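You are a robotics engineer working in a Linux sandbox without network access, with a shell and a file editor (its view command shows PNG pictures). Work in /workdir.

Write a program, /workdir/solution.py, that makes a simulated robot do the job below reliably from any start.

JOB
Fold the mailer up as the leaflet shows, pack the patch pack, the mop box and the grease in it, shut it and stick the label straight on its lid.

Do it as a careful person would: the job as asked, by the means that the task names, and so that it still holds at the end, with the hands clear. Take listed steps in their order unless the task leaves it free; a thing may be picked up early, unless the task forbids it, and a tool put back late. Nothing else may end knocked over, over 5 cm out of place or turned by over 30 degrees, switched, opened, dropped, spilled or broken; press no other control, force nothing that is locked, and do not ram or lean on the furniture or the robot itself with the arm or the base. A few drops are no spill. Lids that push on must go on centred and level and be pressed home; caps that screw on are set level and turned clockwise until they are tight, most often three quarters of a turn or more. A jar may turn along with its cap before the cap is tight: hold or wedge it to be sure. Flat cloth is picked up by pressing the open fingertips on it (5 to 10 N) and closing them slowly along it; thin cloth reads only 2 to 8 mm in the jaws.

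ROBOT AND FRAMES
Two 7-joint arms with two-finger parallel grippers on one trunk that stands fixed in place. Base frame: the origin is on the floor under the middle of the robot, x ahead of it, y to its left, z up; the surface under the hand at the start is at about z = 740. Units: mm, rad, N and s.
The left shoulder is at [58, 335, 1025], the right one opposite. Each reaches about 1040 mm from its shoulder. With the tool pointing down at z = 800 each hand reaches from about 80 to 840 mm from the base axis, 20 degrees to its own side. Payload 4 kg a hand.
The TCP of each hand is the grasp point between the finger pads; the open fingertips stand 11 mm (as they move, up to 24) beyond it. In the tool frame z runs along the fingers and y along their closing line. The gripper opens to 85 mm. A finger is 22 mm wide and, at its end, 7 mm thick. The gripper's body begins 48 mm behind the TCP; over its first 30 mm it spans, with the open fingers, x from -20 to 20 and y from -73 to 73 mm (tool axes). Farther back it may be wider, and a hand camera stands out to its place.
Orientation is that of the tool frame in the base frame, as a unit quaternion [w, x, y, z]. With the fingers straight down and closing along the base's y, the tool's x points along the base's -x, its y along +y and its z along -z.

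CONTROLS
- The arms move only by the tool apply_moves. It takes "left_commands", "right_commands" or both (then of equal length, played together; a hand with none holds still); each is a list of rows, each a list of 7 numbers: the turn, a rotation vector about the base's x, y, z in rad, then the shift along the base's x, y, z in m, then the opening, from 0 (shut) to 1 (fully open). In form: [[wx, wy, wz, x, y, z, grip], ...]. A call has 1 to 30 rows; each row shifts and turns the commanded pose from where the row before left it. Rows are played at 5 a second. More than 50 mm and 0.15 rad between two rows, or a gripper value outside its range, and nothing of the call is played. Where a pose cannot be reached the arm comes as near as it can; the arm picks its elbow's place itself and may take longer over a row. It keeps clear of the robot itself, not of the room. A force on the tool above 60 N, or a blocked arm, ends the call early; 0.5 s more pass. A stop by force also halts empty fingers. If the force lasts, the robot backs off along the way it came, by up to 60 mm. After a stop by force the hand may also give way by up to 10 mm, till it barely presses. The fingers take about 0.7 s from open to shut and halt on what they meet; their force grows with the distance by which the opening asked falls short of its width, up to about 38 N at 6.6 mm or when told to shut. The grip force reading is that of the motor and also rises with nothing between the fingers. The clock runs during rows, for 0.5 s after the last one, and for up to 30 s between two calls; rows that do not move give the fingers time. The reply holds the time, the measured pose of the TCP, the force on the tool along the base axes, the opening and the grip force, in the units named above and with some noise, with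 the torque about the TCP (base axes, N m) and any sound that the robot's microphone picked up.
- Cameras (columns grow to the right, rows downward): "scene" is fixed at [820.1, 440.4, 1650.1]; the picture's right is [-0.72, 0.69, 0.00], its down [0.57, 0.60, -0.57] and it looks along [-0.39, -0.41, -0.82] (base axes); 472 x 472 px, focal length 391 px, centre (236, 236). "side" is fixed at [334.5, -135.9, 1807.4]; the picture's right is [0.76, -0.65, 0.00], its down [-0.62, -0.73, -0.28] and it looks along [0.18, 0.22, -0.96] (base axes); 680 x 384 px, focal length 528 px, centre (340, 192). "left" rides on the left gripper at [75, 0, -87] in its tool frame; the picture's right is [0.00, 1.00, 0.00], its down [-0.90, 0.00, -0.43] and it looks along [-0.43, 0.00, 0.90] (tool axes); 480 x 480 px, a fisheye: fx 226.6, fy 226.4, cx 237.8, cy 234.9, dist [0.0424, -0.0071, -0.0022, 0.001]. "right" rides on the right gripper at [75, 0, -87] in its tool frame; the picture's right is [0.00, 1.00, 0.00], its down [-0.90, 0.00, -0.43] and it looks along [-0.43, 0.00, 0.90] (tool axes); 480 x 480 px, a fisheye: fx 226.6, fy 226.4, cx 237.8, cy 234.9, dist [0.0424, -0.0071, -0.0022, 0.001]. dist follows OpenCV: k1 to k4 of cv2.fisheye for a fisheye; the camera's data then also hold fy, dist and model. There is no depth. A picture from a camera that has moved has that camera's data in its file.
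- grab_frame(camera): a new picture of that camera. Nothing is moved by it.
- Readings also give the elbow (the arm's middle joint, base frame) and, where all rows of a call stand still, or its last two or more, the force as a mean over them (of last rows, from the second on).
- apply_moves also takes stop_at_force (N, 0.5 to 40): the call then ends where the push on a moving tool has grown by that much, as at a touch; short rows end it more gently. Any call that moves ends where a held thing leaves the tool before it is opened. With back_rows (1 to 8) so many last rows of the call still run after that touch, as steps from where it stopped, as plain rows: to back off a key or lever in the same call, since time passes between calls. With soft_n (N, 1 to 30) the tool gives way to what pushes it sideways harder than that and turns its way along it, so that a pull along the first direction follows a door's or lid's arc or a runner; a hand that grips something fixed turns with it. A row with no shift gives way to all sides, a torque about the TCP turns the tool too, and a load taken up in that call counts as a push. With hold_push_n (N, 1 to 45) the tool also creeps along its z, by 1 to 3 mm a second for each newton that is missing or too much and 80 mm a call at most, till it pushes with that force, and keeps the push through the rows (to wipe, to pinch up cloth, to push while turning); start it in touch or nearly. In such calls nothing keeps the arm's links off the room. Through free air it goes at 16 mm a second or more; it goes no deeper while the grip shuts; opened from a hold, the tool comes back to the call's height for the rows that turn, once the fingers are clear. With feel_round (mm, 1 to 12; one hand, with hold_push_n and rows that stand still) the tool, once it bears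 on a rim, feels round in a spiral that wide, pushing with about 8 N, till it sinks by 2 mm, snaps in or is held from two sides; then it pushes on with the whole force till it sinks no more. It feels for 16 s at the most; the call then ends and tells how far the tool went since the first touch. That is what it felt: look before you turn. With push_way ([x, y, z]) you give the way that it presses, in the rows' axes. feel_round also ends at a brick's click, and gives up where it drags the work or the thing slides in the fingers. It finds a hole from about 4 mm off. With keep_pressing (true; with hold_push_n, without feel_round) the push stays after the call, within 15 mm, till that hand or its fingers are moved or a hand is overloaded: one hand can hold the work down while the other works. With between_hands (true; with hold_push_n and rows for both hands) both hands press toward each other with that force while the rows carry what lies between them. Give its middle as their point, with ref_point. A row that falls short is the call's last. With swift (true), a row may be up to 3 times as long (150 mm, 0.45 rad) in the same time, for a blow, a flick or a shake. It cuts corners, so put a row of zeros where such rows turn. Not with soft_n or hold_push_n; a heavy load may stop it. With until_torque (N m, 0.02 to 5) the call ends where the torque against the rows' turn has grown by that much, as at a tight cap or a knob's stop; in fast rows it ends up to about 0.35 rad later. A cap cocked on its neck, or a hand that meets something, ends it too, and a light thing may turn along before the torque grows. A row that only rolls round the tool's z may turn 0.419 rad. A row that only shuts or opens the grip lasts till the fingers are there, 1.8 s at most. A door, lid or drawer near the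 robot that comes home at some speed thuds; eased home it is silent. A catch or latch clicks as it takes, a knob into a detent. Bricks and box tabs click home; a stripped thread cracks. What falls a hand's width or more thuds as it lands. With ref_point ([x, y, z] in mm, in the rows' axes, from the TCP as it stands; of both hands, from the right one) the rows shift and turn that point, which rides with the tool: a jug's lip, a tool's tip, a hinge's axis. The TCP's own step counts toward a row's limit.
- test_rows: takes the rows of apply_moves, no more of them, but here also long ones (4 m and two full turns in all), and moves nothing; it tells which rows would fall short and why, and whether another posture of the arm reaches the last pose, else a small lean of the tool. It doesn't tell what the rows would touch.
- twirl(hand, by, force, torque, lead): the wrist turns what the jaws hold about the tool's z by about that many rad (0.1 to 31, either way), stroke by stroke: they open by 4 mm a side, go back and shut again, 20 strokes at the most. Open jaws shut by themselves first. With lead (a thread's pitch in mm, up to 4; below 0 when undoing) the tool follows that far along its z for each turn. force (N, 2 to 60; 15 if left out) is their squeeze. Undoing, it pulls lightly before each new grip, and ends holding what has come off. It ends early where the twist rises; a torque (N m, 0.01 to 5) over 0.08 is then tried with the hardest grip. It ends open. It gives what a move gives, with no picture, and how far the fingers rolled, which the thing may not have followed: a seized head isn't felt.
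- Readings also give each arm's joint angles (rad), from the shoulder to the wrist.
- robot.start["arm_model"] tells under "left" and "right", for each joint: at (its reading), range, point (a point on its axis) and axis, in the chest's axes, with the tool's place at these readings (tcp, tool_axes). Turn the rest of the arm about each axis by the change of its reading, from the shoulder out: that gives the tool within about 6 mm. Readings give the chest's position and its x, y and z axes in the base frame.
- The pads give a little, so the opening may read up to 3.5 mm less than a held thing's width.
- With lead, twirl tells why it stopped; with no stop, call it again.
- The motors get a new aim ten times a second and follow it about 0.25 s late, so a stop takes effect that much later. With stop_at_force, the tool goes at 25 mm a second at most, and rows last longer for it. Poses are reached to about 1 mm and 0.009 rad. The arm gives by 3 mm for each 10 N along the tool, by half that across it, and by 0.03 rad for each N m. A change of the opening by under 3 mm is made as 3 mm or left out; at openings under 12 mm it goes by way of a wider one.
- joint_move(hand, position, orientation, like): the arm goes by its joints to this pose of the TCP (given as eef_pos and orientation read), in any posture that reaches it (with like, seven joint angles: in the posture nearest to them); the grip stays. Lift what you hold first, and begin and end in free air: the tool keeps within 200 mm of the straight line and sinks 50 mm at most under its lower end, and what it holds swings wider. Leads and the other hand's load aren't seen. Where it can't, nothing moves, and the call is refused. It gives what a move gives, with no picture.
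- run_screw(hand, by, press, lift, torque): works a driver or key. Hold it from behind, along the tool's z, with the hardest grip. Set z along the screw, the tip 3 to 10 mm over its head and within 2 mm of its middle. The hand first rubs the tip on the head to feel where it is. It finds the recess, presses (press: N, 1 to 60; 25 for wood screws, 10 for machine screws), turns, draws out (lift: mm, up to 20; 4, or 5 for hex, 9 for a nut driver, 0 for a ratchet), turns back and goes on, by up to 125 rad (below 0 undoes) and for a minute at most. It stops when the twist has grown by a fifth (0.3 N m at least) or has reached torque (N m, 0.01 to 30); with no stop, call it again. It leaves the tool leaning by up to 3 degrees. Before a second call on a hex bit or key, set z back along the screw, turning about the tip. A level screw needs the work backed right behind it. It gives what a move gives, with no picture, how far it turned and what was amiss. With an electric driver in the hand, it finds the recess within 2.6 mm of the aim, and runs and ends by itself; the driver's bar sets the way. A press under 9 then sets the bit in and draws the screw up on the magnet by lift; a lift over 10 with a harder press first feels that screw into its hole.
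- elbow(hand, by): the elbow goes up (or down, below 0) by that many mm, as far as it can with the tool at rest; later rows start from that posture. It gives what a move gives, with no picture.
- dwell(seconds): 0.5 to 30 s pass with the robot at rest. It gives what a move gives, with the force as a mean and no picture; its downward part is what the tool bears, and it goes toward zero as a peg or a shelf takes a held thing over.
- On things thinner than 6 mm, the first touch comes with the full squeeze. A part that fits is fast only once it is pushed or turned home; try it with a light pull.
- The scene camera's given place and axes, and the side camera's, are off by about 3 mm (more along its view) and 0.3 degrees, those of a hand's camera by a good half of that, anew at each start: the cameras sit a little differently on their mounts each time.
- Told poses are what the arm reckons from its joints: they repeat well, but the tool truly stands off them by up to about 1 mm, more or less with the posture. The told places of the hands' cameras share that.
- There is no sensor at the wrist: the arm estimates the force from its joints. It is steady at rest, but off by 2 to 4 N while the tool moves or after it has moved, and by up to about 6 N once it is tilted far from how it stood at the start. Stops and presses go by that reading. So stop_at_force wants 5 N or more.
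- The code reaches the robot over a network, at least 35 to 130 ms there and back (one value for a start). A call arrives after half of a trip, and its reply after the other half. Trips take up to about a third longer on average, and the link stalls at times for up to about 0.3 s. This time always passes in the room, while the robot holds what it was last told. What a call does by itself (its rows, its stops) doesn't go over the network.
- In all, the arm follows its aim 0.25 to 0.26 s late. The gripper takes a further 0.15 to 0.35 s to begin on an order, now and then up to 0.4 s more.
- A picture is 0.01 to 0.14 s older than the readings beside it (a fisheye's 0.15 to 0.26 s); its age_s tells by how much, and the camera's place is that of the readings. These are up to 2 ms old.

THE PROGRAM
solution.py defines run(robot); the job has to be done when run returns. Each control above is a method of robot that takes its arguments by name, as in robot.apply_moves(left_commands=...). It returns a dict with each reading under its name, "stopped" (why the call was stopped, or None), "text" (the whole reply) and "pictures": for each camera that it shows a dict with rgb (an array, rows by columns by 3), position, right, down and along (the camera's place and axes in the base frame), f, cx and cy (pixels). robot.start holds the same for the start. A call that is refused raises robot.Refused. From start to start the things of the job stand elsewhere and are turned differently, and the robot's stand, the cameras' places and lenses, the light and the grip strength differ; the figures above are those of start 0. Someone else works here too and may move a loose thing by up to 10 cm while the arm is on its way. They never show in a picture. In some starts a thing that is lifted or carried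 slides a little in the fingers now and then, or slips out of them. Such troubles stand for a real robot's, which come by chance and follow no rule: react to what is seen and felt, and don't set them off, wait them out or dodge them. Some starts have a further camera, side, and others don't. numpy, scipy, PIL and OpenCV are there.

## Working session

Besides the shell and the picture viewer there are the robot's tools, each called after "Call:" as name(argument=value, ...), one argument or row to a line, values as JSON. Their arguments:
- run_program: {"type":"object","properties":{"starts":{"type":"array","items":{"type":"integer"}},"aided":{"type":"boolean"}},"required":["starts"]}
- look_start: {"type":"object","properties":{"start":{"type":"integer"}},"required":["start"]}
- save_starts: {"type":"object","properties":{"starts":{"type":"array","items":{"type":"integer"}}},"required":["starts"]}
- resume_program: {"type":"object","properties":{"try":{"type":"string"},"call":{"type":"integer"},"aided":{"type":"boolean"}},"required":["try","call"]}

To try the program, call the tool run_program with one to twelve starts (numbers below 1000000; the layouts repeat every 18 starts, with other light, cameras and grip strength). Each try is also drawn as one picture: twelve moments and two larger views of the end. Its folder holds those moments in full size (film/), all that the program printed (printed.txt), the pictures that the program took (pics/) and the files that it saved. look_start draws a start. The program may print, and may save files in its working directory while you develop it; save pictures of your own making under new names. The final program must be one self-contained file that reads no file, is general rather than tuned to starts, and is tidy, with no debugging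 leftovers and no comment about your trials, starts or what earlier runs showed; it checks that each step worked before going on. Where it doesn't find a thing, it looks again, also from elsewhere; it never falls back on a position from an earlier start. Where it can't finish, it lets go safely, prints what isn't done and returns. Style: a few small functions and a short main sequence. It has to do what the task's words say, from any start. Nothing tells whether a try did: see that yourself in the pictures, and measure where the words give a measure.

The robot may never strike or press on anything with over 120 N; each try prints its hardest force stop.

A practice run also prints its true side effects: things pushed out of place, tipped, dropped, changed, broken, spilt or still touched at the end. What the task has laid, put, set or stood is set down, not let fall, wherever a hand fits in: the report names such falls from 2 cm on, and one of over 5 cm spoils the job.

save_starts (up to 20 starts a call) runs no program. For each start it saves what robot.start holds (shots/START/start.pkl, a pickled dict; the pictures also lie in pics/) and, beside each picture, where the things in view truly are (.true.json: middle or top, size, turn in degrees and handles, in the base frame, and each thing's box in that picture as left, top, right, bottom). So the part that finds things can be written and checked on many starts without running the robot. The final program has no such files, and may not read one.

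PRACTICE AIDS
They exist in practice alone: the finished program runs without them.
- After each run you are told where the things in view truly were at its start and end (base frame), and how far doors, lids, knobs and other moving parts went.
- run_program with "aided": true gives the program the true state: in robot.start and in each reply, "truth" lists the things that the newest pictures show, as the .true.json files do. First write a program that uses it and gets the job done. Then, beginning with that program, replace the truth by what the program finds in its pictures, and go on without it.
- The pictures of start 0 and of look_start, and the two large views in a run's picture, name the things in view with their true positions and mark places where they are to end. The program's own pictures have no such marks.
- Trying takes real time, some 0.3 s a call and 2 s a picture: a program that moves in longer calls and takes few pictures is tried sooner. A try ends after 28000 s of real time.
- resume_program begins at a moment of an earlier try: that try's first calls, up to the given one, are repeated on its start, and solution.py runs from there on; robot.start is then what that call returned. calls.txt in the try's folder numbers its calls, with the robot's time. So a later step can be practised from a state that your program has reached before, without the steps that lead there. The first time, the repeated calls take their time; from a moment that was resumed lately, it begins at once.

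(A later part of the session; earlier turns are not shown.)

```bash
cd /workdir && cat src/b_vision.py
```

```text
# ---------------------------------------------------------------- seeing

TINTS = {"card": (18, 41, 0.35), "grease": (41, 60, 0.6), "patch pack": (85, 165, 0.18), "mop box": (195, 245, 0.38)}
SIZES = {"patch pack": (85, 50, 18), "mop box": (90, 40, 17), "grease": (85, 28, 20)}
LABEL_HEIGHT = 75.6
CELL = 4.0
GRID = np.stack(np.meshgrid(np.arange(200, 960, CELL), np.arange(-700, 700, CELL), indexing="ij"), -1)


class View:
    """A picture from a hand's camera, with its colours balanced on the black gripper and the grey table."""

    def __init__(self, picture, shift):
        self.picture, self.shift = picture, shift
        self.axes = np.array([picture["right"], picture["down"], picture["along"]]).T
        rgb = cv2.GaussianBlur(picture["rgb"].astype(np.float32), (0, 0), 0.8)
        palm = rgb[390:470, 200:280].mean((0, 1)) + 1
        rgb /= (palm / palm[1]) ** 0.75
        high, low = rgb.max(2), rgb.min(2)
        grey = (high - low < 0.13 * high) & (high > 0.6 * np.percentile(high, 90))
        rgb /= np.median(rgb[grey], 0).astype(np.float32) if grey.any() else 150
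        self.hue, self.saturation, self.light = cv2.split(cv2.cvtColor(rgb, cv2.COLOR_RGB2HSV))

    def project(self, points):
        p = self.picture
        x, y, z = np.moveaxis((points - np.array(p["position"])) @ self.axes - self.shift, -1, 0)
        radius = np.hypot(x, y) + 1e-9
        angle = np.minimum(np.arctan2(radius, z), 1.5)
        bent = angle * np.polyval([*p["dist"][::-1], 1], angle ** 2) / radius
        return np.stack([p["cx"] + p["f"] * bent * x, p["cy"] + p["fy"] * bent * y], -1)

    def sample(self, image, points):
        pixels = self.project(points).astype(np.float32)
        return cv2.remap(image.astype(np.float32), pixels[..., 0], pixels[..., 1], cv2.INTER_LINEAR)

    def plan(self, image, z):
        """The image as seen from above on the table's grid, for things at this height."""
        return self.sample(image, np.dstack([GRID, np.full(GRID.shape[:2], z)]))

    def tint(self, name):
        """For each pixel, 1 where it has this colour, -1 where it has not and 0 where it is too dark to tell or enclosed by it."""
        if name == "white":
            return np.clip((self.light - 0.8) / 0.25, -1, 1) * (self.saturation < 0.2) * (self.light > 0.05)
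        first, last, full = TINTS["card" if name == "paper" else name]
        share = self.saturation * (self.hue > first) * (self.hue < last) / full
        tint = np.clip(4 * share - 2, -1, 1) * np.clip((self.light - 0.22) / 0.15, 0, 1)
        if name == "paper":
            return -tint
        enclosed = ndimage.binary_erosion(ndimage.binary_fill_holes(ndimage.binary_dilation(tint > 0, iterations=3)), iterations=5)
        return np.where(enclosed, np.maximum(tint, 0), tint)


def outline(corners, step=25):
    """The corners of a polygon, with points between them so that its sides can bend in a picture."""
    corners = np.array(corners, float)
    return np.vstack([np.linspace(a, b, int(np.linalg.norm(b - a) // step) + 1, endpoint=False)
                      for a, b in zip(corners, np.roll(corners, -1, 0))])


def rectangle(u0, u1, v0, v1, w=0.0):
    return outline([(u0, v0, w), (u1, v0, w), (u1, v1, w), (u0, v1, w)])


def cuboid(length, width, height):
    foot = np.array([(-1, -1, 0), (1, -1, 0), (1, 1, 0), (-1, 1, 0)]) * [length / 2, width / 2, 0]
    top = foot + height * Z
    return [outline(top)] + [outline([foot[i - 1], foot[i], top[i], top[i - 1]]) for i in range(4)]


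class Match:
    """Rates how well a shape covers one colour in some views, and finds its best figures."""

    def __init__(self, views, tint, shape, rim=False):
        self.views, self.shape, self.rim = views, shape, rim
        self.tints = [cv2.resize(view.tint(tint), None, fx=2, fy=2) for view in views]

    def rate(self, figures):
        """The sum of the colour over the shape, and over how many pixels it could be seen."""
        faces = self.shape(figures)
        ends = np.cumsum([len(face) for face in faces])[:-1]
        total = seen = 0.0
        for view, tint in zip(self.views, self.tints):
            pixels = 2 * view.project(np.vstack(faces)) + 0.5
            low = np.clip(pixels.min(0), 0, len(tint) - 2).astype(int)
            part = tint[low[1]:, low[0]:][tuple(slice(int(n) + 2) for n in np.maximum(pixels.max(0) - low, 0)[::-1])]
            cover = np.zeros(part.shape, np.float32)
            for index, face in enumerate(np.split(np.round((pixels - low) * 16).astype(np.int32), ends)):
                cv2.fillPoly(cover, [face], -1 if self.rim and index == 0 else 1, shift=4)
            cover *= part
            total, seen = total + cover.sum(), seen + np.abs(cover).sum()
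        return total, seen

    def best(self, guesses):
        return max(guesses, key=lambda guess: self.rate(guess)[0])

    def fit(self, guess, steps, cost=0):
        """Improves the figures named in steps, at a cost for each step from the guess; returns them and the share that fits."""
        best, score = dict(guess), self.rate(guess)[0]
        for scale in 0.5 ** np.arange(7):
            for _ in range(12):
                before = score
                for name, sign in itertools.product(steps, (1, -1)):
                    trial = {**best, name: best[name] + sign * scale * steps[name]}
                    rating = self.rate(trial)[0] - cost * sum(abs(trial[key] - guess[key]) / steps[key] for key in steps)
                    if rating > score:
                        best, score = trial, rating
                if score == before:
                    break
        total, seen = self.rate(best)
        return best, total / (seen + 50)


def frame_of(figures):
    return Frame(figures["x"], figures["y"], figures["z"], figures["yaw"])


def figures_of(frame):
    return dict(zip("xyz", frame.origin), yaw=frame.yaw)


def blobs(mask):
    """The points of the table's grid in each connected part of the mask, the largest first."""
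    count, labels = cv2.connectedComponents(cv2.morphologyEx(mask.astype(np.uint8), cv2.MORPH_CLOSE, np.ones((3, 3))))
    return sorted((GRID[labels == i] for i in range(1, count)), key=len, reverse=True)


def mirrored(half):
    return half + [(-u, v) for u, v in half[::-1]]


def blank_panels():
    """Each panel of the blank: its parent, a point on its crease, the crease's axis and its outline."""
    panels = {"floor": (None, (0, 56.5), -X, mirrored([(98.3, -56.5), (98.3, 56.5)])),
              "front": ("floor", (0, -56.5), -X, mirrored([(95, -56.5), (95, -114)])),
              "back": ("floor", (0, 56.5), X, mirrored([(95, 56.5), (95, 114.6)])),
              "lid": ("back", (0, 114.6), X, mirrored([(87, 114.6), (87, 224.3)])),
              "tuck": ("lid", (0, 224.3), X, mirrored([(82, 224.3), (81, 262), (77, 271), (67, 276.5)]))}
    ear = [(95, 59), (147.5, 59), (147.5, 97), (124, 110), (95, 112.5)]
    for hand, s in SIDE.items():
        for name, parent, corners in (
                ("front ear", "front", [(u, -v) for u, v in ear]), ("back ear", "back", ear),
                ("outer", "floor", [(98.3, -58.5), (156.4, -58.5), (156.4, 58.5), (98.3, 58.5)]),
                ("top", hand + " outer", [(156.4, -58.5), (163.1, -58.5), (163.1, 58.5), (156.4, 58.5)]),
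                ("inner", hand + " top", [(163.1, -54), (220.3, -51), (220.3, 51), (163.1, 54)]),
                ("wing", "lid", [(87, 118), (100, 122), (115, 134), (128, 150), (136, 167), (136, 201), (87, 217)])):
            panels[f"{hand} {name}"] = (parent, (s * corners[0][0], 0), -s * Y, [(s * u, v) for u, v in corners])
    return {name: (parent, np.array([*point, 1.4]), axis, outline([(u, v, 0) for u, v in corners]))
            for name, (parent, point, axis, corners) in panels.items()}


PANELS = blank_panels()


def mailer_faces(figures):
    """Both faces of every panel, for a place and the angles of the creases."""
    frame = frame_of(figures)
    placed, faces = {None: (frame.R, frame.origin)}, []
    for name, (parent, point, axis, corners) in PANELS.items():
        R, shift = placed[parent]
        if figures.get(name):
            fold = turn(axis, figures[name])
            R, shift = R @ fold, shift + R @ (point - fold @ point)
        placed[name] = R, shift
        faces += [(corners + w * Z) @ R.T + shift for w in (0, 2.8)]
    return faces


def find_blank(views, z):
    """The figures of the flat blank, wherever it lies, or None."""
    match = Match(views, "card", mailer_faces)
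    parts = blobs(sum(view.plan(view.tint("card"), z + 2) for view in views) > 0.3)
    guesses = [dict(zip("xyz", [*part.mean(0), z] - turn(Z, yaw) @ [0, 57, 0]), yaw=yaw) for part in parts[:2] for yaw in range(-180, 180, 12)]
    figures, share = match.fit(match.best(guesses), dict(x=12, y=12, yaw=4)) if guesses else (None, 0)
    return figures if share > 0.85 else None


def has_angles(figures, angles):
    return all(abs(figures[name] - angle) < 20 for name, angle in angles.items())


def fit_mailer(views, before, angles, implied, spread):
    """The mailer's figures and the share that fits, where some creases may have turned to these angles and others with them."""
    match, place = Match(views, "card", mailer_faces), dict(x=4, y=4, yaw=3, back=12)
    before = dict.fromkeys([*angles, "back"], 0) | before
    halfway = {name: (before[name] + angle) / 2 for name, angle in angles.items()}
    fitted = []
    for change in (angles | implied, halfway, {})[:3 if angles else 1]:
        guess = match.best([before | change | dict(x=before["x"] + dx, y=before["y"] + dy) for dx in spread for dy in spread])
        fitted.append(match.fit(guess, place | dict.fromkeys(angles, 12), cost=200))
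    figures, share = max(fitted, key=lambda fit: match.rate(fit[0])[0] - 20 * sum(abs(fit[0][name] - angles[name]) for name in angles))
    return match.fit(figures | angles | implied, place, cost=200) if has_angles(figures, angles) else (figures, share)


def camera_shifts(views, blank):
    """How far each hand's camera sits off its told place, from where the views (left and right by turns) show the blank."""
    rows, offsets = [np.diag([0, 0] + [0.3] * 6)], [np.zeros(8)]
    for index, view in enumerate(views):
        figures, share = Match([view], "card", mailer_faces).fit(blank, dict(x=3, y=3, yaw=0.5))
        points = np.vstack(mailer_faces(figures))
        seen = view.sample(view.tint("card"), 0.97 * points[None] + 0.03 * points.mean(0))[0] > 0.5
        if share > 0.85 and seen.mean() > 0.4:
            rays = points[seen] - view.picture["position"]
            row = np.eye(2, 8)
            row[:, 2 + index % 2 * 3:][:, :3] = np.c_[-np.eye(2), (rays[:, :2] / rays[:, 2:]).mean(0)] @ view.axes
            rows.append(row)
            offsets.append((frame_of(figures).point([0, 57, 0]) - frame_of(blank).point([0, 57, 0]))[:2])
    return np.linalg.lstsq(np.vstack(rows), np.concatenate(offsets), rcond=None)[0][2:].reshape(2, 3)


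def fit_item(views, name, place):
    """The frame of an item near this one, with its long side along u, and the share of it that fits."""
    def faces(figures):
        return [frame_of(figures).point(face) for face in cuboid(*SIZES[name] + np.clip(figures["blur"], 0, 5) * (X + Y))]

    figures, share = Match(views, name, faces).fit(dict(figures_of(place), blur=2), dict(x=6, y=6, yaw=8, blur=1))
    return frame_of(figures), share


def find_item(views, name, z):
    """The frame of an item on the table or in the tray, which may be hidden in one of the views, or None."""
    length, width, height = SIZES[name]
    for part in blobs(np.max([view.plan(view.tint(name), z + height) for view in views], 0) > 0.5)[:4]:
        if 0.35 < len(part) * CELL ** 2 / (length * width) < 3:
            u, v = np.linalg.svd(part - part.mean(0), full_matrices=False)[2][0]
            for some in [views] + [[view] for view in views]:
                place, share = fit_item(some, name, Frame(*part.mean(0), z, np.degrees(np.arctan2(v, u))))
                if share > 0.6:
                    return place
    return None


def fit_label(views, place):
    """The frame of the label near this one, by its white back half on the dark feeder, and the share that fits."""
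    faces = [rectangle(-57, 57, -2, 55), rectangle(-45, 45, -2, 30)]
    match = Match(views, "white", lambda figures: [frame_of(figures).point(face) for face in faces], rim=True)
    figures, share = match.fit(figures_of(place), dict(x=4, y=4, yaw=4))
    return frame_of(figures), share


def find_label(views, z):
    """The frame of the label on its feeder, or None."""
    u, v = np.meshgrid(np.arange(-60, 61, 8.0), np.arange(0, 81, 8.0))
    white = (np.abs(u) < 45) & (v < 30)
    weight = np.where(white, 1 / white.sum(), -1 / (~white).sum())
    plans = [view.plan(view.tint("white"), z + LABEL_HEIGHT) for view in views]
    best = (0, None)
    for yaw in range(-150, -29, 8):
        cells = np.round(np.stack([u, v], -1) @ turn(Z, yaw)[:2, :2].T / CELL).astype(int) + 26
        kernel = np.zeros((53, 53), np.float32)
        np.add.at(kernel, (cells[..., 0], cells[..., 1]), weight)
        rating = sum(cv2.filter2D(plan, -1, kernel, borderType=cv2.BORDER_CONSTANT) for plan in plans)
        if rating.max() > best[0]:
            best = rating.max(), Frame(*GRID.reshape(-1, 2)[rating.argmax()], z + LABEL_HEIGHT, yaw)
    place, share = fit_label(views, best[1]) if best[1] else (None, 0)
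    return place if share > 0.6 else None


def bare_table(views, z):
    """The cells of the grid on which some view shows nothing but the table."""
    bare = np.zeros(GRID.shape[:2], bool)
    for view in views:
        shade = np.log(cv2.GaussianBlur(view.light, (0, 0), 1) + 0.05)
        slope = np.hypot(cv2.Sobel(shade, -1, 1, 0), cv2.Sobel(shade, -1, 0, 1)) / 8
        plain = (slope < 0.025) & (view.saturation < 0.09) & (view.light > 0.5)
        count, labels = cv2.connectedComponents((view.plan(plain, z) > 0.5).astype(np.uint8), connectivity=4)
        for i in range(1, count):
            if (labels == i).sum() * CELL ** 2 > 160 ** 2 and GRID[labels == i][:, 0].min() < 560:
                bare |= labels == i
    return bare
```

```bash
cd /workdir && cat src/c_bench.py
```

```text
# ---------------------------------------------------------------- the bench

TABLE = 740.0


def paint(polygons, margin):
    """The cells of the grid under these polygons or within a margin of them."""
    mask = np.zeros(GRID.shape[:2], np.uint8)
    for polygon in polygons:
        cv2.fillPoly(mask, [np.round((polygon[:, 1::-1] - GRID[0, 0, ::-1]) / CELL).astype(np.int32)], 1)
    return cv2.distanceTransform(1 - mask, cv2.DIST_L2, 5) <= margin / CELL


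def fits(mask, length, width):
    """The cells round which a rectangle, this long in x and this wide in y, lies within the mask."""
    kernel = np.ones([2 * round(size / CELL / 2) + 1 for size in (length, width)], np.uint8)
    return cv2.erode(mask.astype(np.uint8), kernel, borderValue=0) > 0


def footprint(name, place):
    return place.point(cuboid(*SIZES[name])[0])


class Bench:
    """What is known of the table and of the things on it."""

    def __init__(self, arms):
        self.arms, self.locked = arms, set()
        views = [View(arms.robot.start["pictures"][hand], arms.camera_shift[hand]) for hand in HANDS]
        for upright in (False, True):
            arms.go_home(*HANDS, upright=upright)
            views += arms.look(*HANDS)
        self.z = self.feel_table(frame_of(self.seek("blank", find_blank, TABLE, views)))
        for hand, shift in zip(HANDS, camera_shifts(views, self.seek("blank", find_blank, self.z, views))):
            arms.camera_shift[hand][:] = shift
        self.mailer = self.seek("blank", find_blank, self.z, views)
        self.label = self.seek("label", find_label, self.z, views[-2:])
        self.items = {name: self.seek(name, partial(find_item, name=name), self.z, views[-2:]) for name in SIZES}
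        self.map_table(bare_table(views, self.z))

    @property
    def box(self):
        return frame_of(self.mailer)

    def seek(self, what, find, z, views=None):
        """Finds a thing in these views, or else by looking down from one place after another."""
        for some in itertools.chain([views] if views else [], self.look_round()):
            if found := find(some, z=z):
                return found
        raise Trouble(f"the {what} is not to be seen")

    def look_round(self):
        for x, y in ((500, 230), (600, 330), (400, 330), (580, 150)):
            self.arms.go_home(*HANDS, upright=True)
            self.arms.move({hand: Pose([x, -SIDE[hand] * y, 1040], DOWN, self.arms.aim[hand].gap) for hand in HANDS})
            yield self.arms.look(*HANDS)

    def feel_table(self, blank):
        """The height of the table, from a light touch on the blank."""
        arms, hand = self.arms, "left" if blank.origin[1] > 0 else "right"
        arms.move({hand: [Pose(blank.point([0, 20, height]), DOWN) for height in (120, 14)]})
        arms.press(hand, 8)
        if arms.force(hand)[2] < 4:
            arms.press(hand, 8)
        z = arms.measured(hand).tip[2] - 2.8
        arms.release(hand, 120)
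        return z

    def map_table(self, bare):
        """Marks the room that the table offers, and chooses the place where the blank is to be folded."""
        x, y = GRID[:, 0, 0], GRID[0, :, 1]
        loose = mailer_faces(self.mailer) + [footprint(*item) for item in self.items.items()]
        room = ndimage.binary_opening(ndimage.binary_closing(bare | paint(loose, 16), iterations=2), iterations=5)
        labels = ndimage.label(room)[0]
        front = np.median(x[bare.argmax(0)][bare.any(0)])
        self.room = (labels == np.bincount(labels[room]).argmax()) & (GRID[..., 0] > front)
        feeder, edge = self.label.point(rectangle(-60, 60, -30, 112))[:, 1].max(), GRID[self.room][:, 1].min()
        self.middle = np.clip(max(feeder + 275, edge + 525), 0, 65)
        back = x[(x > 560) & ~fits(self.room, 0, 170)[:, np.abs(y - self.middle).argmin()]].min(initial=x[-1])
        self.goal = Frame(np.clip(470, front + 70, back - 300), self.middle, self.z, -90)

    def others(self, name):
        return [footprint(other, place) for other, place in self.items.items() if other != name]

    def off_feeder(self, points):
        """How far the nearest of these points is from the feeder and its label, seen from above."""
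        beyond = np.abs(self.label.local(points)[..., None, :2] - [(0, 0), (0, 53)]) - [(45, 30), (60, 59)]
        return np.linalg.norm(np.maximum(beyond, 0), axis=-1).min()

    def locate(self, angles=(), implied=()):
        """Looks at the mailer from both sides; tells whether the creases named have turned to these angles."""
        for upright in (False, True):
            self.arms.go_home(*HANDS, upright=upright)
            views = self.arms.look(*HANDS)
            for spread in ([0], range(-100, 101, 25)):
                figures, share = fit_mailer(views, self.mailer, dict(angles), dict(implied), spread)
                note('locate', figures=figures, share=share, views=(views, dict(self.mailer), dict(angles), dict(implied)))  #D
                if share > 0.85:
                    if abs(figures["x"] - self.mailer["x"]) < 4.5 and abs(figures["yaw"] - self.mailer["yaw"]) < 1.5:
                        figures.update(x=self.mailer["x"], yaw=self.mailer["yaw"])
                    self.mailer = figures
                    return has_angles(figures, dict(angles))
        raise Trouble("the mailer is not to be seen")


# ---------------------------------------------------------------- moving the items

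def item_grip(place, gap, height=0.0):
    """The pose of a hand round an item that lies in this frame; the camera is toward +u."""
    return place.pose([10, 0, 4 + height], DOWN, gap)


def knuckle_room(bench, name, place):
    """How far the knuckles of a hand round this item would be from the feeder."""
    span = SIZES[name][1] / 2 + 48
    return bench.off_feeder(place.point(rectangle(-4, 24, -span, span)))


def push_clear(bench, hand, name, place):
    """Pushes an item along its length until a hand can take it without touching the feeder."""
    arms, (length, width, _) = bench.arms, SIZES[name]
    away = -np.sign(place.local(bench.label.point([0, 41, 0]))[1])
    for tilt, distance, way in itertools.product((0, 15), range(20, 220, 10), (1, -1)):
        R = place.R @ lean(0, tilt * away, -away * Y)
        end = Frame(*place.point([way * distance, 0, 0]), place.yaw)
        start, stop = (frame.point([-way * (length / 2 + 12 + play), 0, 6]) for frame, play in ((place, 9), (end, 0)))
        knuckles = np.linspace(start + 55 * unit(start - stop), stop + 55 * unit(stop - start)) - 70 * R[:, 2]
        if knuckle_room(bench, name, end) > 20 and bench.off_feeder(knuckles) > 25 and bench.room[paint([footprint(name, end)], 5)].all():
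            arms.move({hand: [Pose(start + 110 * Z, R), Pose(start + 25 * Z, R)]})
            arms.touch(hand, Pose(start, R))
            arms.move({hand: Pose(stop, R)}, speed=60)
            arms.move({hand: [Pose(stop + lift * Z + 6 * unit(start - stop), R) for lift in (0, 110)]})
            bench.items[name] = end
            return
    raise Trouble(f"there is no room for a hand at the {name}")


def draw_clear(bench, hand, name, place):
    """Draws an item by its top toward where the table leaves the fingers most room."""
    arms, (_, width, height) = bench.arms, SIZES[name]
    taken = paint(bench.others(name) + mailer_faces(bench.mailer), 0)
    room = ndimage.distance_transform_edt(bench.room & ~taken)
    span = place.point(rectangle(-5, 25, -width / 2 - 20, width / 2 + 20))
    shift = max((turn(Z, way) @ (35 * X) for way in range(0, 360, 30)), key=lambda by: room[paint([span + by], 0)].mean())
    arms.move({hand: [item_grip(place, gap, height + 15) for gap in (width + 24, 0)] + [place.pose((height + 5) * Z, DOWN)]}, speed=60)
    arms.press(hand, 10)
    arms.move({hand: arms.aim[hand].shifted(shift)}, speed=40)
    arms.release(hand, 110)


def come_over(bench, name):
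    """Brings a hand close over an item, looking twice on the way; returns the hand and the item's frame."""
    arms, gap = bench.arms, SIZES[name][1] + 24
    for _ in range(6):
        place = bench.items[name]
        hand = "left" if place.origin[1] > 30 else "right"
        place = Frame(*place.origin, SIDE[hand] * ((SIDE[hand] * place.yaw + 25) % 180 - 25))
        arms.go_home(OTHER[hand])
        arms.go_home(hand, upright=True, yaw=place.yaw)
        arms.move({hand: Pose([500, place.origin[1], 1000], place.R @ DOWN, gap)})
        for height in (110, 26):
            arms.move({hand: item_grip(place, gap, height)})
            seen, share = fit_item(arms.look(hand), name, place)
            note(f'over {height}', item=(name, seen), share=share)  #D
            if share < 0.5 or np.linalg.norm(seen.origin - place.origin) > 12:
                arms.move({hand: [item_grip(place, gap, 110), Pose([500, place.origin[1], 1000], place.R @ DOWN, gap)]})
                bench.items[name] = bench.seek(name, partial(find_item, name=name), bench.z)
                break
            place = seen
            if knuckle_room(bench, name, place) < 7:
                push_clear(bench, hand, name, place)
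                break
        else:
            return hand, place
    raise Trouble(f"the {name} does not stay where it is")


def pick(bench, name):
    """Takes hold of an item; returns the hand and the item's frame."""
    arms, width = bench.arms, SIZES[name][1]
    hand, place = come_over(bench, name)
    bench.items[name] = place
    arms.move({hand: item_grip(place, width + 24, 20)})
    if arms.touch(hand, item_grip(place, width + 24)) > 5:
        draw_clear(bench, hand, name, place)
        raise Trouble(f"the fingers did not pass the {name}")
    arms.grip(hand, width + 3)
    if not 14 < arms.grip(hand, 0) < width + 5:
        raise Trouble(f"the {name} is not between the fingers")
    arms.laden = hand
    return hand, place


def carry_item(bench, hand, stops):
    """Carries the held item through stops of (x, y, height, yaw)."""
    bench.arms.move({hand: [item_grip(Frame(x, y, bench.z, yaw), 0, height) for x, y, height, yaw in stops]})


def set_down(arms, hand, place):
    """Lowers the held item into this frame and lets go of it."""
    if arms.touch(hand, item_grip(place, 0, -0.5)) > 10:
        raise Trouble("something is in the way of the held thing")
    arms.laden = None
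    arms.grip(hand, arms.measured(hand).gap + 7)


def lane(bench, y):
    """The nearest y at which a carried item is clear of the things beside the mailer."""
    return np.clip(y, bench.middle - 175, bench.middle + 175)


def needed_room(bench):
    """The cells that the mailer and the hands will sweep."""
    shift = bench.goal.point(PIVOT) - bench.box.point(PIVOT)
    shape = mailer_faces(bench.mailer)[::2] + [bench.box.point(rectangle(-175, 175, -87, 87))]
    swept = paint([face + share * shift for face in shape for share in np.linspace(0, 1, 8)], 10)
    return swept | (np.abs(GRID[..., 1] - bench.middle + 7) < 243)


def parking_place(bench, name, needed):
    """The nearest place beside the mailer's room where an item can lie along x and be taken up again."""
    (length, width, _), here = SIZES[name], bench.items[name].origin
    others = paint(bench.others(name), 0)
    shoulder = [60, 330 if here[1] > 30 else -330]
    free = (fits(~needed, length + 16, width + 16) & fits(~others, length + 40, width + 70)
            & (np.abs(np.linalg.norm(GRID - shoulder, axis=-1) - 480) < 215) & (GRID[..., 1] * shoulder[1] > 0))
    passable = fits(bench.room, length + 20, width + 20)
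    for margin in (110, 50):
        for i, j in sorted(np.argwhere(free & fits(bench.room, 70, width + margin)), key=lambda cell: np.linalg.norm(GRID[tuple(cell)] - here[:2])):
            x, y = GRID[i, j]
            way = (GRID[i, :, 1] - y) * (GRID[i, :, 1] - lane(bench, y)) <= 0
            if passable[i, way].all() and min(knuckle_room(bench, name, Frame(x, y, bench.z, yaw)) for yaw in (0, 180)) > 15:
                return x, y
    raise Trouble(f"there is no free place for the {name}")


def park(bench, name, needed):
    """Moves an item out of the mailer's way."""
    hand, place = pick(bench, name)
    (x0, y0, _), (x, y) = place.origin, parking_place(bench, name, needed)
    yaw = 180 * round(place.yaw / 180)
    bench.items[name] = spot = Frame(x, y, bench.z, yaw)
    by = lane(bench, y0)
    carry_item(bench, hand, [(x0, y0, 27, place.yaw), (x0, by, 27, place.yaw), (x, by, 27, yaw), (x, y, 27, yaw)])
    set_down(bench.arms, hand, spot)
    bench.arms.move({hand: bench.arms.aim[hand].shifted(110 * Z)})


# ---------------------------------------------------------------- moving the blank

PIVOT = np.array([0, 45, 0])


def in_notch(box, corner, play, height=0):
    """The pose of a shut hand in the notch between an ear and a side flap."""
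    extent = np.abs(box.R.T @ DOWN)[:2, :2] @ [11, 7.3]
    return Pose(box.point([*(corner * ([147.5, 58.5] + extent + play)), height]), DOWN)


def slide_blank(bench):
    """Slides the blank to its place with a hand in each of two opposite notches, and turns it by up to a quarter."""
    arms, box = bench.arms, bench.box
    off = (box.yaw - bench.goal.yaw + 180) % 360 - 180
    yaws = sweep(box.yaw, box.yaw - off + (90 * np.sign(off) if abs(off) > 95 else 0), 5)
    frames = [box] + [Frame(*(bench.goal.point(PIVOT) - turn(Z, yaw) @ PIVOT), yaw) for yaw in yaws]

    def room(corner):
        left, right = (np.array([in_notch(frame, SIDE[hand] * corner, 0).tip for frame in frames]) for hand in HANDS)
        farthest = np.linalg.norm(np.vstack([left - [60, 330, 0], right - [60, -330, 0]])[:, :2], axis=1).max()
        return min((left - right)[:, 1].min(), 2 * bench.off_feeder(np.vstack([left, right])), 830 - farthest)

    corner = max(np.array([(1, 1), (1, -1), (-1, 1), (-1, -1)]), key=room)

    def both(*stops):
        return {hand: [in_notch(frame, SIDE[hand] * corner, play, height) for frame, play, height in stops] for hand in HANDS}

    arms.go_home(*HANDS, upright=True)
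    arms.move(both((box, 8, 90), (box, 8, 25)))
    arms.move(both((box, 8, -2), (box, 0.5, -2)), speed=40)
    note('in notches')  #D
    arms.move(both(*[(frame, 0.5, -2) for frame in frames]), speed=90)
    note('slid')  #D
    arms.move(both((frames[-1], 8, 0), (frames[-1], 8, 90)))
```

```bash
cd /workdir && cat src/d_fold.py src/e_pack.py
```

```text
# ---------------------------------------------------------------- folding the tray

def against(box, point, normal, R, gap=0.0):
    """The pose in which the fingertips just touch a plane at this point of the mailer's frame."""
    n = unit(normal)
    return box.pose(np.asarray(point) + n * (11 * abs(R[:, 0] @ n) + (gap / 2 + 7.3) * abs(R[:, 1] @ n)), R, gap)


def inward(hand, by=25):
    """Tool axes for a hand that leans to its own side with its camera toward the middle."""
    return lean(SIDE[hand] * by, 0, -SIDE[hand] * X)


def aside(box, hand, gap=0.0):
    """A waiting place above the hand's own side of the mailer."""
    return box.pose([SIDE[hand] * 230, -30, 170], inward(hand, 20), gap)


def hold_down(arms, box, hand, u, v, R, gap, force=28):
    """Presses the blank onto the table with two fingertips."""
    spot = [against(box, [u, v, height], Z, R, gap) for height in (110, 30, 6)]
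    arms.move({hand: spot[:2]})
    arms.move({hand: spot[2]}, speed=60)
    arms.press(hand, force)


def rock_blank(arms, box):
    """Creases the blank behind its floor, so that both ends can stand off the table."""
    R = axes(-Z, Y)

    def edge(angle, radius):
        cos, sin = polar(angle)
        return box.pose([50, 45.5 - radius * cos, radius * sin - 1], R, 20)

    arms.move({"right": [box.pose([50, -135, height], R, 20) for height in (120, 10)]})
    hold_down(arms, box, "left", 10, 108, inward("left", 35), 70, 20)
    arms.move({"right": [edge(0, 178), edge(0, 160)]}, speed=40)
    arms.move({"right": [edge(angle, 160) for angle in sweep(5, 60, 5)]}, speed=100)
    note('rocked')  #D
    arms.move({"right": [edge(angle, 160) for angle in (50, 40, 30)] + [edge(25, 205)]}, speed=150)
    note('let go')  #D
    R = lean(0, -38, -X)
    arms.move({"right": [box.pose([45, -160, 60], axes(-Z, -X)), box.pose([45, -150, 20], R), box.pose([45, -98, 7], R)]})
    arms.release("left", 60)
    spot = [against(box, [0, 44, height], Z, inward("left", 35), 14) for height in (65, 45, 6)]
    arms.move({"left": spot[:2]})
    arms.move({"left": spot[2]}, speed=50)
    arms.press("left", 28)
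    note('propped', 'right')  #D


def fold_front(arms, box):
    """Folds the front wall well past upright, from where it springs back to nearly upright."""
    def push(angle):
        cos, sin = polar(angle)
        R = lean(0, np.interp(angle, [60, 150], [-38, -20]), -X)
        n = np.array([0, -sin, -cos])
        return against(box, np.array([45, -56.5 - 45 * cos, 1.4 + 45 * sin]) + 1.4 * n, n, R)

    arms.move({"right": [push(angle) for angle in sweep(25, 144)]}, speed=120)
    arms.wait(8)
    note('front over', 'left')  #D
    arms.move({"right": [push(angle) for angle in sweep(144, 60)] + [push(60).shifted(130 * Z)]})
    arms.release("left", 100)
    note('front done', 'left')  #D


def behind_lid(box, angle, out=0):
    """The pose of a left finger behind the lid; once that lies forward, on the back wall itself."""
    cos, sin = polar(angle)
    n = np.array([0, sin, -cos])
    u = np.interp(angle, [100, 125], [-116, -40]) - out
    radius = np.interp(angle, [118, 136], [120, 50])
    R = lean(np.interp(angle, [70, 105], [-45, -35]), np.interp(angle, [30, 90, 115, 140], [0, 30, 30, 10]), X)
    return against(box, np.array([u, 56.5 + radius * cos, 1.4 + radius * sin]) + 1.4 * n, n, R)


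def swing_lid(arms, box, first, last, seconds):
    """Swings the back wall and lid forward, holds them there and lets them spring back."""
    start = behind_lid(box, first, 55)
    arms.move({"left": [start.shifted(100 * Z), start, behind_lid(box, first)]})
    arms.move({"left": [behind_lid(box, angle) for angle in sweep(first, last, 6)]}, speed=160)
    arms.wait(seconds)
    note(f'back at {last}', 'left scene')  #D
    rest = 0.6 * last - 14
    arms.move({"left": [behind_lid(box, angle) for angle in sweep(last, rest, 6)] + [behind_lid(box, rest, 60)]})
    note('back let go', 'left')  #D


def raise_front(bench):
    bench.arms.go_home("left")
    bench.arms.go_home("right", upright=True)
    rock_blank(bench.arms, bench.box)
    fold_front(bench.arms, Frame(*bench.box.point([0, 6, 0]), bench.box.yaw))


def raise_back(bench):
    arms, box = bench.arms, bench.box
    arms.go_home("right", upright=True)
    hold_down(arms, box, "right", -30, -4, lean(30, 0, X), 30)
    swing_lid(arms, box, 9, 84, 2)
    arms.release("right", 100)
    hold_down(arms, box, "right", 195, 0, lean(8, 0, X), 75, 30)
    swing_lid(arms, box, 22, 156, 8)
    arms.release("right", 100)
    arms.move({"left": aside(box, "left")})


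def nudge_back(arms, box):
    """Sets the back wall upright once more, so that its ears lie low."""
    start = behind_lid(box, 62, 55)
    arms.move({"left": [aside(box, "left"), start] + [behind_lid(box, angle) for angle in sweep(62, 98)]})
    note('nudged', 'left')  #D
    arms.move({"left": [behind_lid(box, 70), behind_lid(box, 70, 55), aside(box, "left")]})
    note('nudge done', 'left')  #D


def wall_grip(box, hand, gap, height=25):
    """The pose of a hand round the front wall, on its own side of the middle."""
    tilt = turn(X, 3)
    return box.pose([0, -56.5, 0] + tilt @ [SIDE[hand] * 18, 0, height], tilt @ inward(hand, 40), gap)


def slide_tray(bench, hand, x, y):
    """Slides the tray, which this hand holds by its front wall, to a place and squares it up."""
    bench.mailer.update(x=x, y=y, yaw=-90)
    bench.arms.move({hand: wall_grip(bench.box, hand, 0, 26)}, speed=80)


@contextmanager
def holding(bench, hand, x, y):
    """Holds the tray by its front wall at this place while the other hand works on it."""
    arms = bench.arms
    arms.go_home(*HANDS)
    arms.move({hand: [wall_grip(bench.box, hand, 44, 120), wall_grip(bench.box, hand, 44)]})
    if not 1.2 < arms.grip(hand, 0) < 7:
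        raise Trouble("the front wall is not between the fingers")
    note('wall gripped')  #D
    slide_tray(bench, hand, x, y)
    note('carried', OTHER[hand])  #D
    yield
    arms.move({hand: wall_grip(bench.box, hand, 0)})
    arms.grip(hand, 30)
    arms.move({hand: [wall_grip(bench.box, hand, 30, 120), aside(bench.box, hand)]})


def fold_flap(arms, box, hand, hinge, end, radius, last):
    """Turns an ear or wing in about its upright hinge; end is -1 at the front, 1 at the back."""
    s = SIDE[hand]

    def push(angle, off=0.0):
        cos, sin = polar(angle)
        swing = turn(Z, -s * end * np.interp(angle, [30, 150], [0, 35]) * (end > 0))
        n = np.array([s * sin, end * cos, 0])
        return against(box, hinge + radius * np.array([s * cos, -end * sin, 0]) + (1.4 + off) * n, n, swing @ inward(hand, 45))

    start = push(0, 20)
    arms.move({hand: [start.shifted(box.R @ [s * 45, 0, 45]), start] + [push(angle) for angle in sweep(0, last, 12)]}, speed=150)
    arms.wait(3)
    note(f'flap {hand} {end} over', hand)  #D
    arms.move({hand: [push(angle) for angle in sweep(last, 80, 15)] + [push(80).shifted(box.R @ [s * 70, 0, 20])]})
    note(f'flap {hand} {end} rest', hand)  #D


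def fold_ears(bench, hand):
    with holding(bench, OTHER[hand], 545, bench.middle):
        arms, box, s = bench.arms, bench.box, SIDE[hand]
        arms.move({OTHER[hand]: wall_grip(box, OTHER[hand], 0, 20), hand: box.pose([s * 200, 40, 110], inward(hand, 45))})
        fold_flap(arms, box, hand, np.array([s * 95, 61.5, 30]), 1, 38, 158)
        fold_flap(arms, box, hand, np.array([s * 95, -58.3, 36]), -1, 38, 152)
        arms.move({hand: aside(box, hand)})
        if hand == "left":
            nudge_back(arms, box)


def hinged(box, u, degrees):
    """The mailer's frame turned about the edge of its floor at this u, with the opposite side going up."""
    frame = Frame(*box.origin, box.yaw)
    frame.R = box.R @ turn(Y, np.sign(u) * degrees)
    frame.origin = box.point(u * X) - frame.R @ (u * X)
    return frame


def straddle(box, hand, u, v, w, out=35, forward=22):
    """The pose with one fingertip at this place and the other against the outside of the upright side wall."""
    s, (cos, sin) = SIDE[hand], polar(out)
    gap = max(0.0, (101 - u) / cos)
    return box.pose([s * (u + gap / 2 * cos), v, w - gap / 2 * sin], lean(s * out, -forward, Y), gap)


def rolling(box, hand, angle):
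    """The pose in which the inner wall is turned by this angle over the outer one."""
    cos, sin = polar(angle)
    radius = np.interp(angle, [110, 145, 160, 180], [38, 50, 44, 39])
    u = np.interp(angle, [60, 120], [98.3, 91.5]) - radius * sin + np.interp(angle, [0, 90, 180], [12, 6, 1.4]) * cos
    w = 59.5 + radius * cos + np.interp(angle, [0, 90, 180], [0, 4, 0])
    return straddle(box, hand, u, np.interp(angle, [0, 45, 150], [-48, -30, -10]), w,
                    np.interp(angle, [0, 45, 105, 172], [30, 35, 35, 0]), np.interp(angle, [0, 60], [35, 22]))


def raise_side(arms, box, hand):
    """Tips the tray to get a finger under a flat side flap, and raises the flap."""
    s, holder = SIDE[hand], OTHER[hand]

    def lift(angle, v=-48):
        cos, sin = polar(angle)
        return box.pose([s * (109 + 70 * cos), v, 1.4 + 70 * sin - np.interp(angle, [32, 60, 90], [26, 19, 5])], lean(s * 30, -35, Y))

    under = lift(32, -85)
    arms.move({holder: wall_grip(hinged(box, -s * 98.3, 10), holder, 0, 23), hand: [under.shifted(90 * Z), under]})
    arms.move({hand: lift(32)}, speed=80)
    arms.move({holder: wall_grip(box, holder, 0, 19)}, speed=40)
    arms.move({hand: [lift(angle) for angle in sweep(32, 90)] + [rolling(box, hand, angle) for angle in sweep(0, 70)]}, speed=110)


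def catch_side(arms, box, hand, angle):
    """Takes a side wall that has sprung back to this angle and sets it upright again."""
    def round_wall(fallen, lift=0):
        return straddle(hinged(box, SIDE[hand] * 98.3, fallen), hand, 54, -20, 57 + lift, 35 - fallen / 2)

    start = round_wall(90 - angle, 30)
    arms.move({OTHER[hand]: wall_grip(box, OTHER[hand], 0, 19), hand: [start.shifted(80 * Z), start.shifted(0, start.gap + 16)]})
    arms.move({hand: [round_wall(fallen) for fallen in sweep(90 - angle, 0)] + [rolling(box, hand, 80)]}, speed=60)


def roll_inner(arms, box, hand):
    """Creases the narrow top of an upright side wall and rolls the inner wall over the ears."""
    arms.move({hand: [straddle(box, hand, 88, -20, w) for w in (72, 51)]}, speed=60)
    arms.wait(2)
    note('creased', hand)  #D
    arms.move({hand: [straddle(box, hand, 88, -20, 68)] + [rolling(box, hand, angle) for angle in sweep(85, 172)]}, speed=90)
    note('rolled', hand)  #D


def press_tabs(arms, box, hand):
    """Squeezes a rolled wall flat, keeps it so with light fingers and presses its top down with the palm until its tabs click."""
    def astride(height, gap):
        return box.pose([SIDE[hand] * 95, 18, height], lean(0, -44, Y), gap)

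    arms.move({hand: [rolling(box, hand, 180).shifted(0, gap=15), astride(23, 15)]}, speed=60)
    for preload in (18, 8, 26, 8):
        arms.grip(hand, 0)
        note('x1', hand)  #D
        arms.grip(hand, 8)
        note('closed', hand)  #D
        arms.press(hand, 32)
        note('pressed', hand)  #D
        if arms.clicks > 1:
            break
        arms.press(hand, preload)
    arms.grip(hand, 24)
    arms.press(hand, 25)
    arms.release(hand, 95)
    note('x9', hand)  #D


def fold_side(bench, hand):
    with holding(bench, OTHER[hand], 580, bench.middle + (-15 if hand == "left" else 50)):
        arms, box, angle = bench.arms, bench.box, bench.mailer.get(f"{hand} outer", 0)
        if angle < 20:
            raise_side(arms, box, hand)
        else:
            catch_side(arms, box, hand, angle)
        note('raised', hand)  #D
        arms.clicks = 0
        roll_inner(arms, box, hand)
        press_tabs(arms, box, hand)
        if arms.clicks:
            bench.locked.add(hand)
        arms.move({hand: aside(box, hand)})
        slide_tray(bench, OTHER[hand], 555, bench.middle)


# ---------------------------------------------------------------- packing

SLOTS = {"patch pack": (-24, -28), "mop box": (28, 28), "grease": (5, 0)}


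def way_in(bench, hand, place, slot):
    """The stops from an item's place, low and clear of the lid, over a side wall to its slot."""
    s, (x, y, _), yaw = SIDE[hand], place.origin, place.yaw
    stops = [(x, y, 38, yaw)]
    if x > 510:
        stops += [(x, bench.middle - s * 247, 38, yaw), (510, bench.middle - s * 247, 38, yaw)]
        x = 510
    beside = bench.middle - s * 175
    return stops + [(x, beside, 38, yaw), (510, beside, 38, (yaw + slot.yaw) / 2), (slot.origin[0], beside, 38, slot.yaw),
                    (slot.origin[0], beside + s * 25, 71, slot.yaw), (*slot.origin[:2], 71, slot.yaw), (*slot.origin[:2], 32, slot.yaw)]


def pack(bench, name):
    """Sets an item on the tray's floor and shoves it on toward a side wall, where the open hand has no room."""
    arms, box, (u, shove) = bench.arms, bench.box, SLOTS[name]
    hand, place = pick(bench, name)

    def slot(offset=0.0):
        return Frame(*box.point([u + offset, 3, 2.8]), box.yaw + 90 + 180 * SIDE[hand])

    carry_item(bench, hand, way_in(bench, hand, place, slot()))
    set_down(arms, hand, slot())
    note('set down', item=(name, slot()))  #D
    arms.move({hand: arms.aim[hand].shifted(26 * Z)}, speed=80)
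    if shove:
        behind, play = -np.sign(shove) * (SIZES[name][1] / 2 + 12.5), -np.sign(shove) * 5
        arms.grip(hand, 0)
        arms.move({hand: item_grip(slot(behind + play), 0, 24)})
        arms.move({hand: [item_grip(slot(behind + offset), 0) for offset in (play, shove, shove + play)]}, speed=50)
    arms.move({hand: [arms.aim[hand].shifted(110 * Z), box.pose([SIDE[hand] * 170, -40, 200], box.R.T @ arms.aim[hand].R)]})


def packed(bench, name):
    """Whether this item is seen to lie between the tray's walls."""
    bench.locate()
    bench.items[name] = bench.seek(name, partial(find_item, name=name), bench.z, bench.arms.look(*HANDS))
    note('packed', item=(name, bench.items[name]))  #D
    return (np.abs(bench.box.local(bench.items[name].origin)[:2]) < [80, 30]).all()
```

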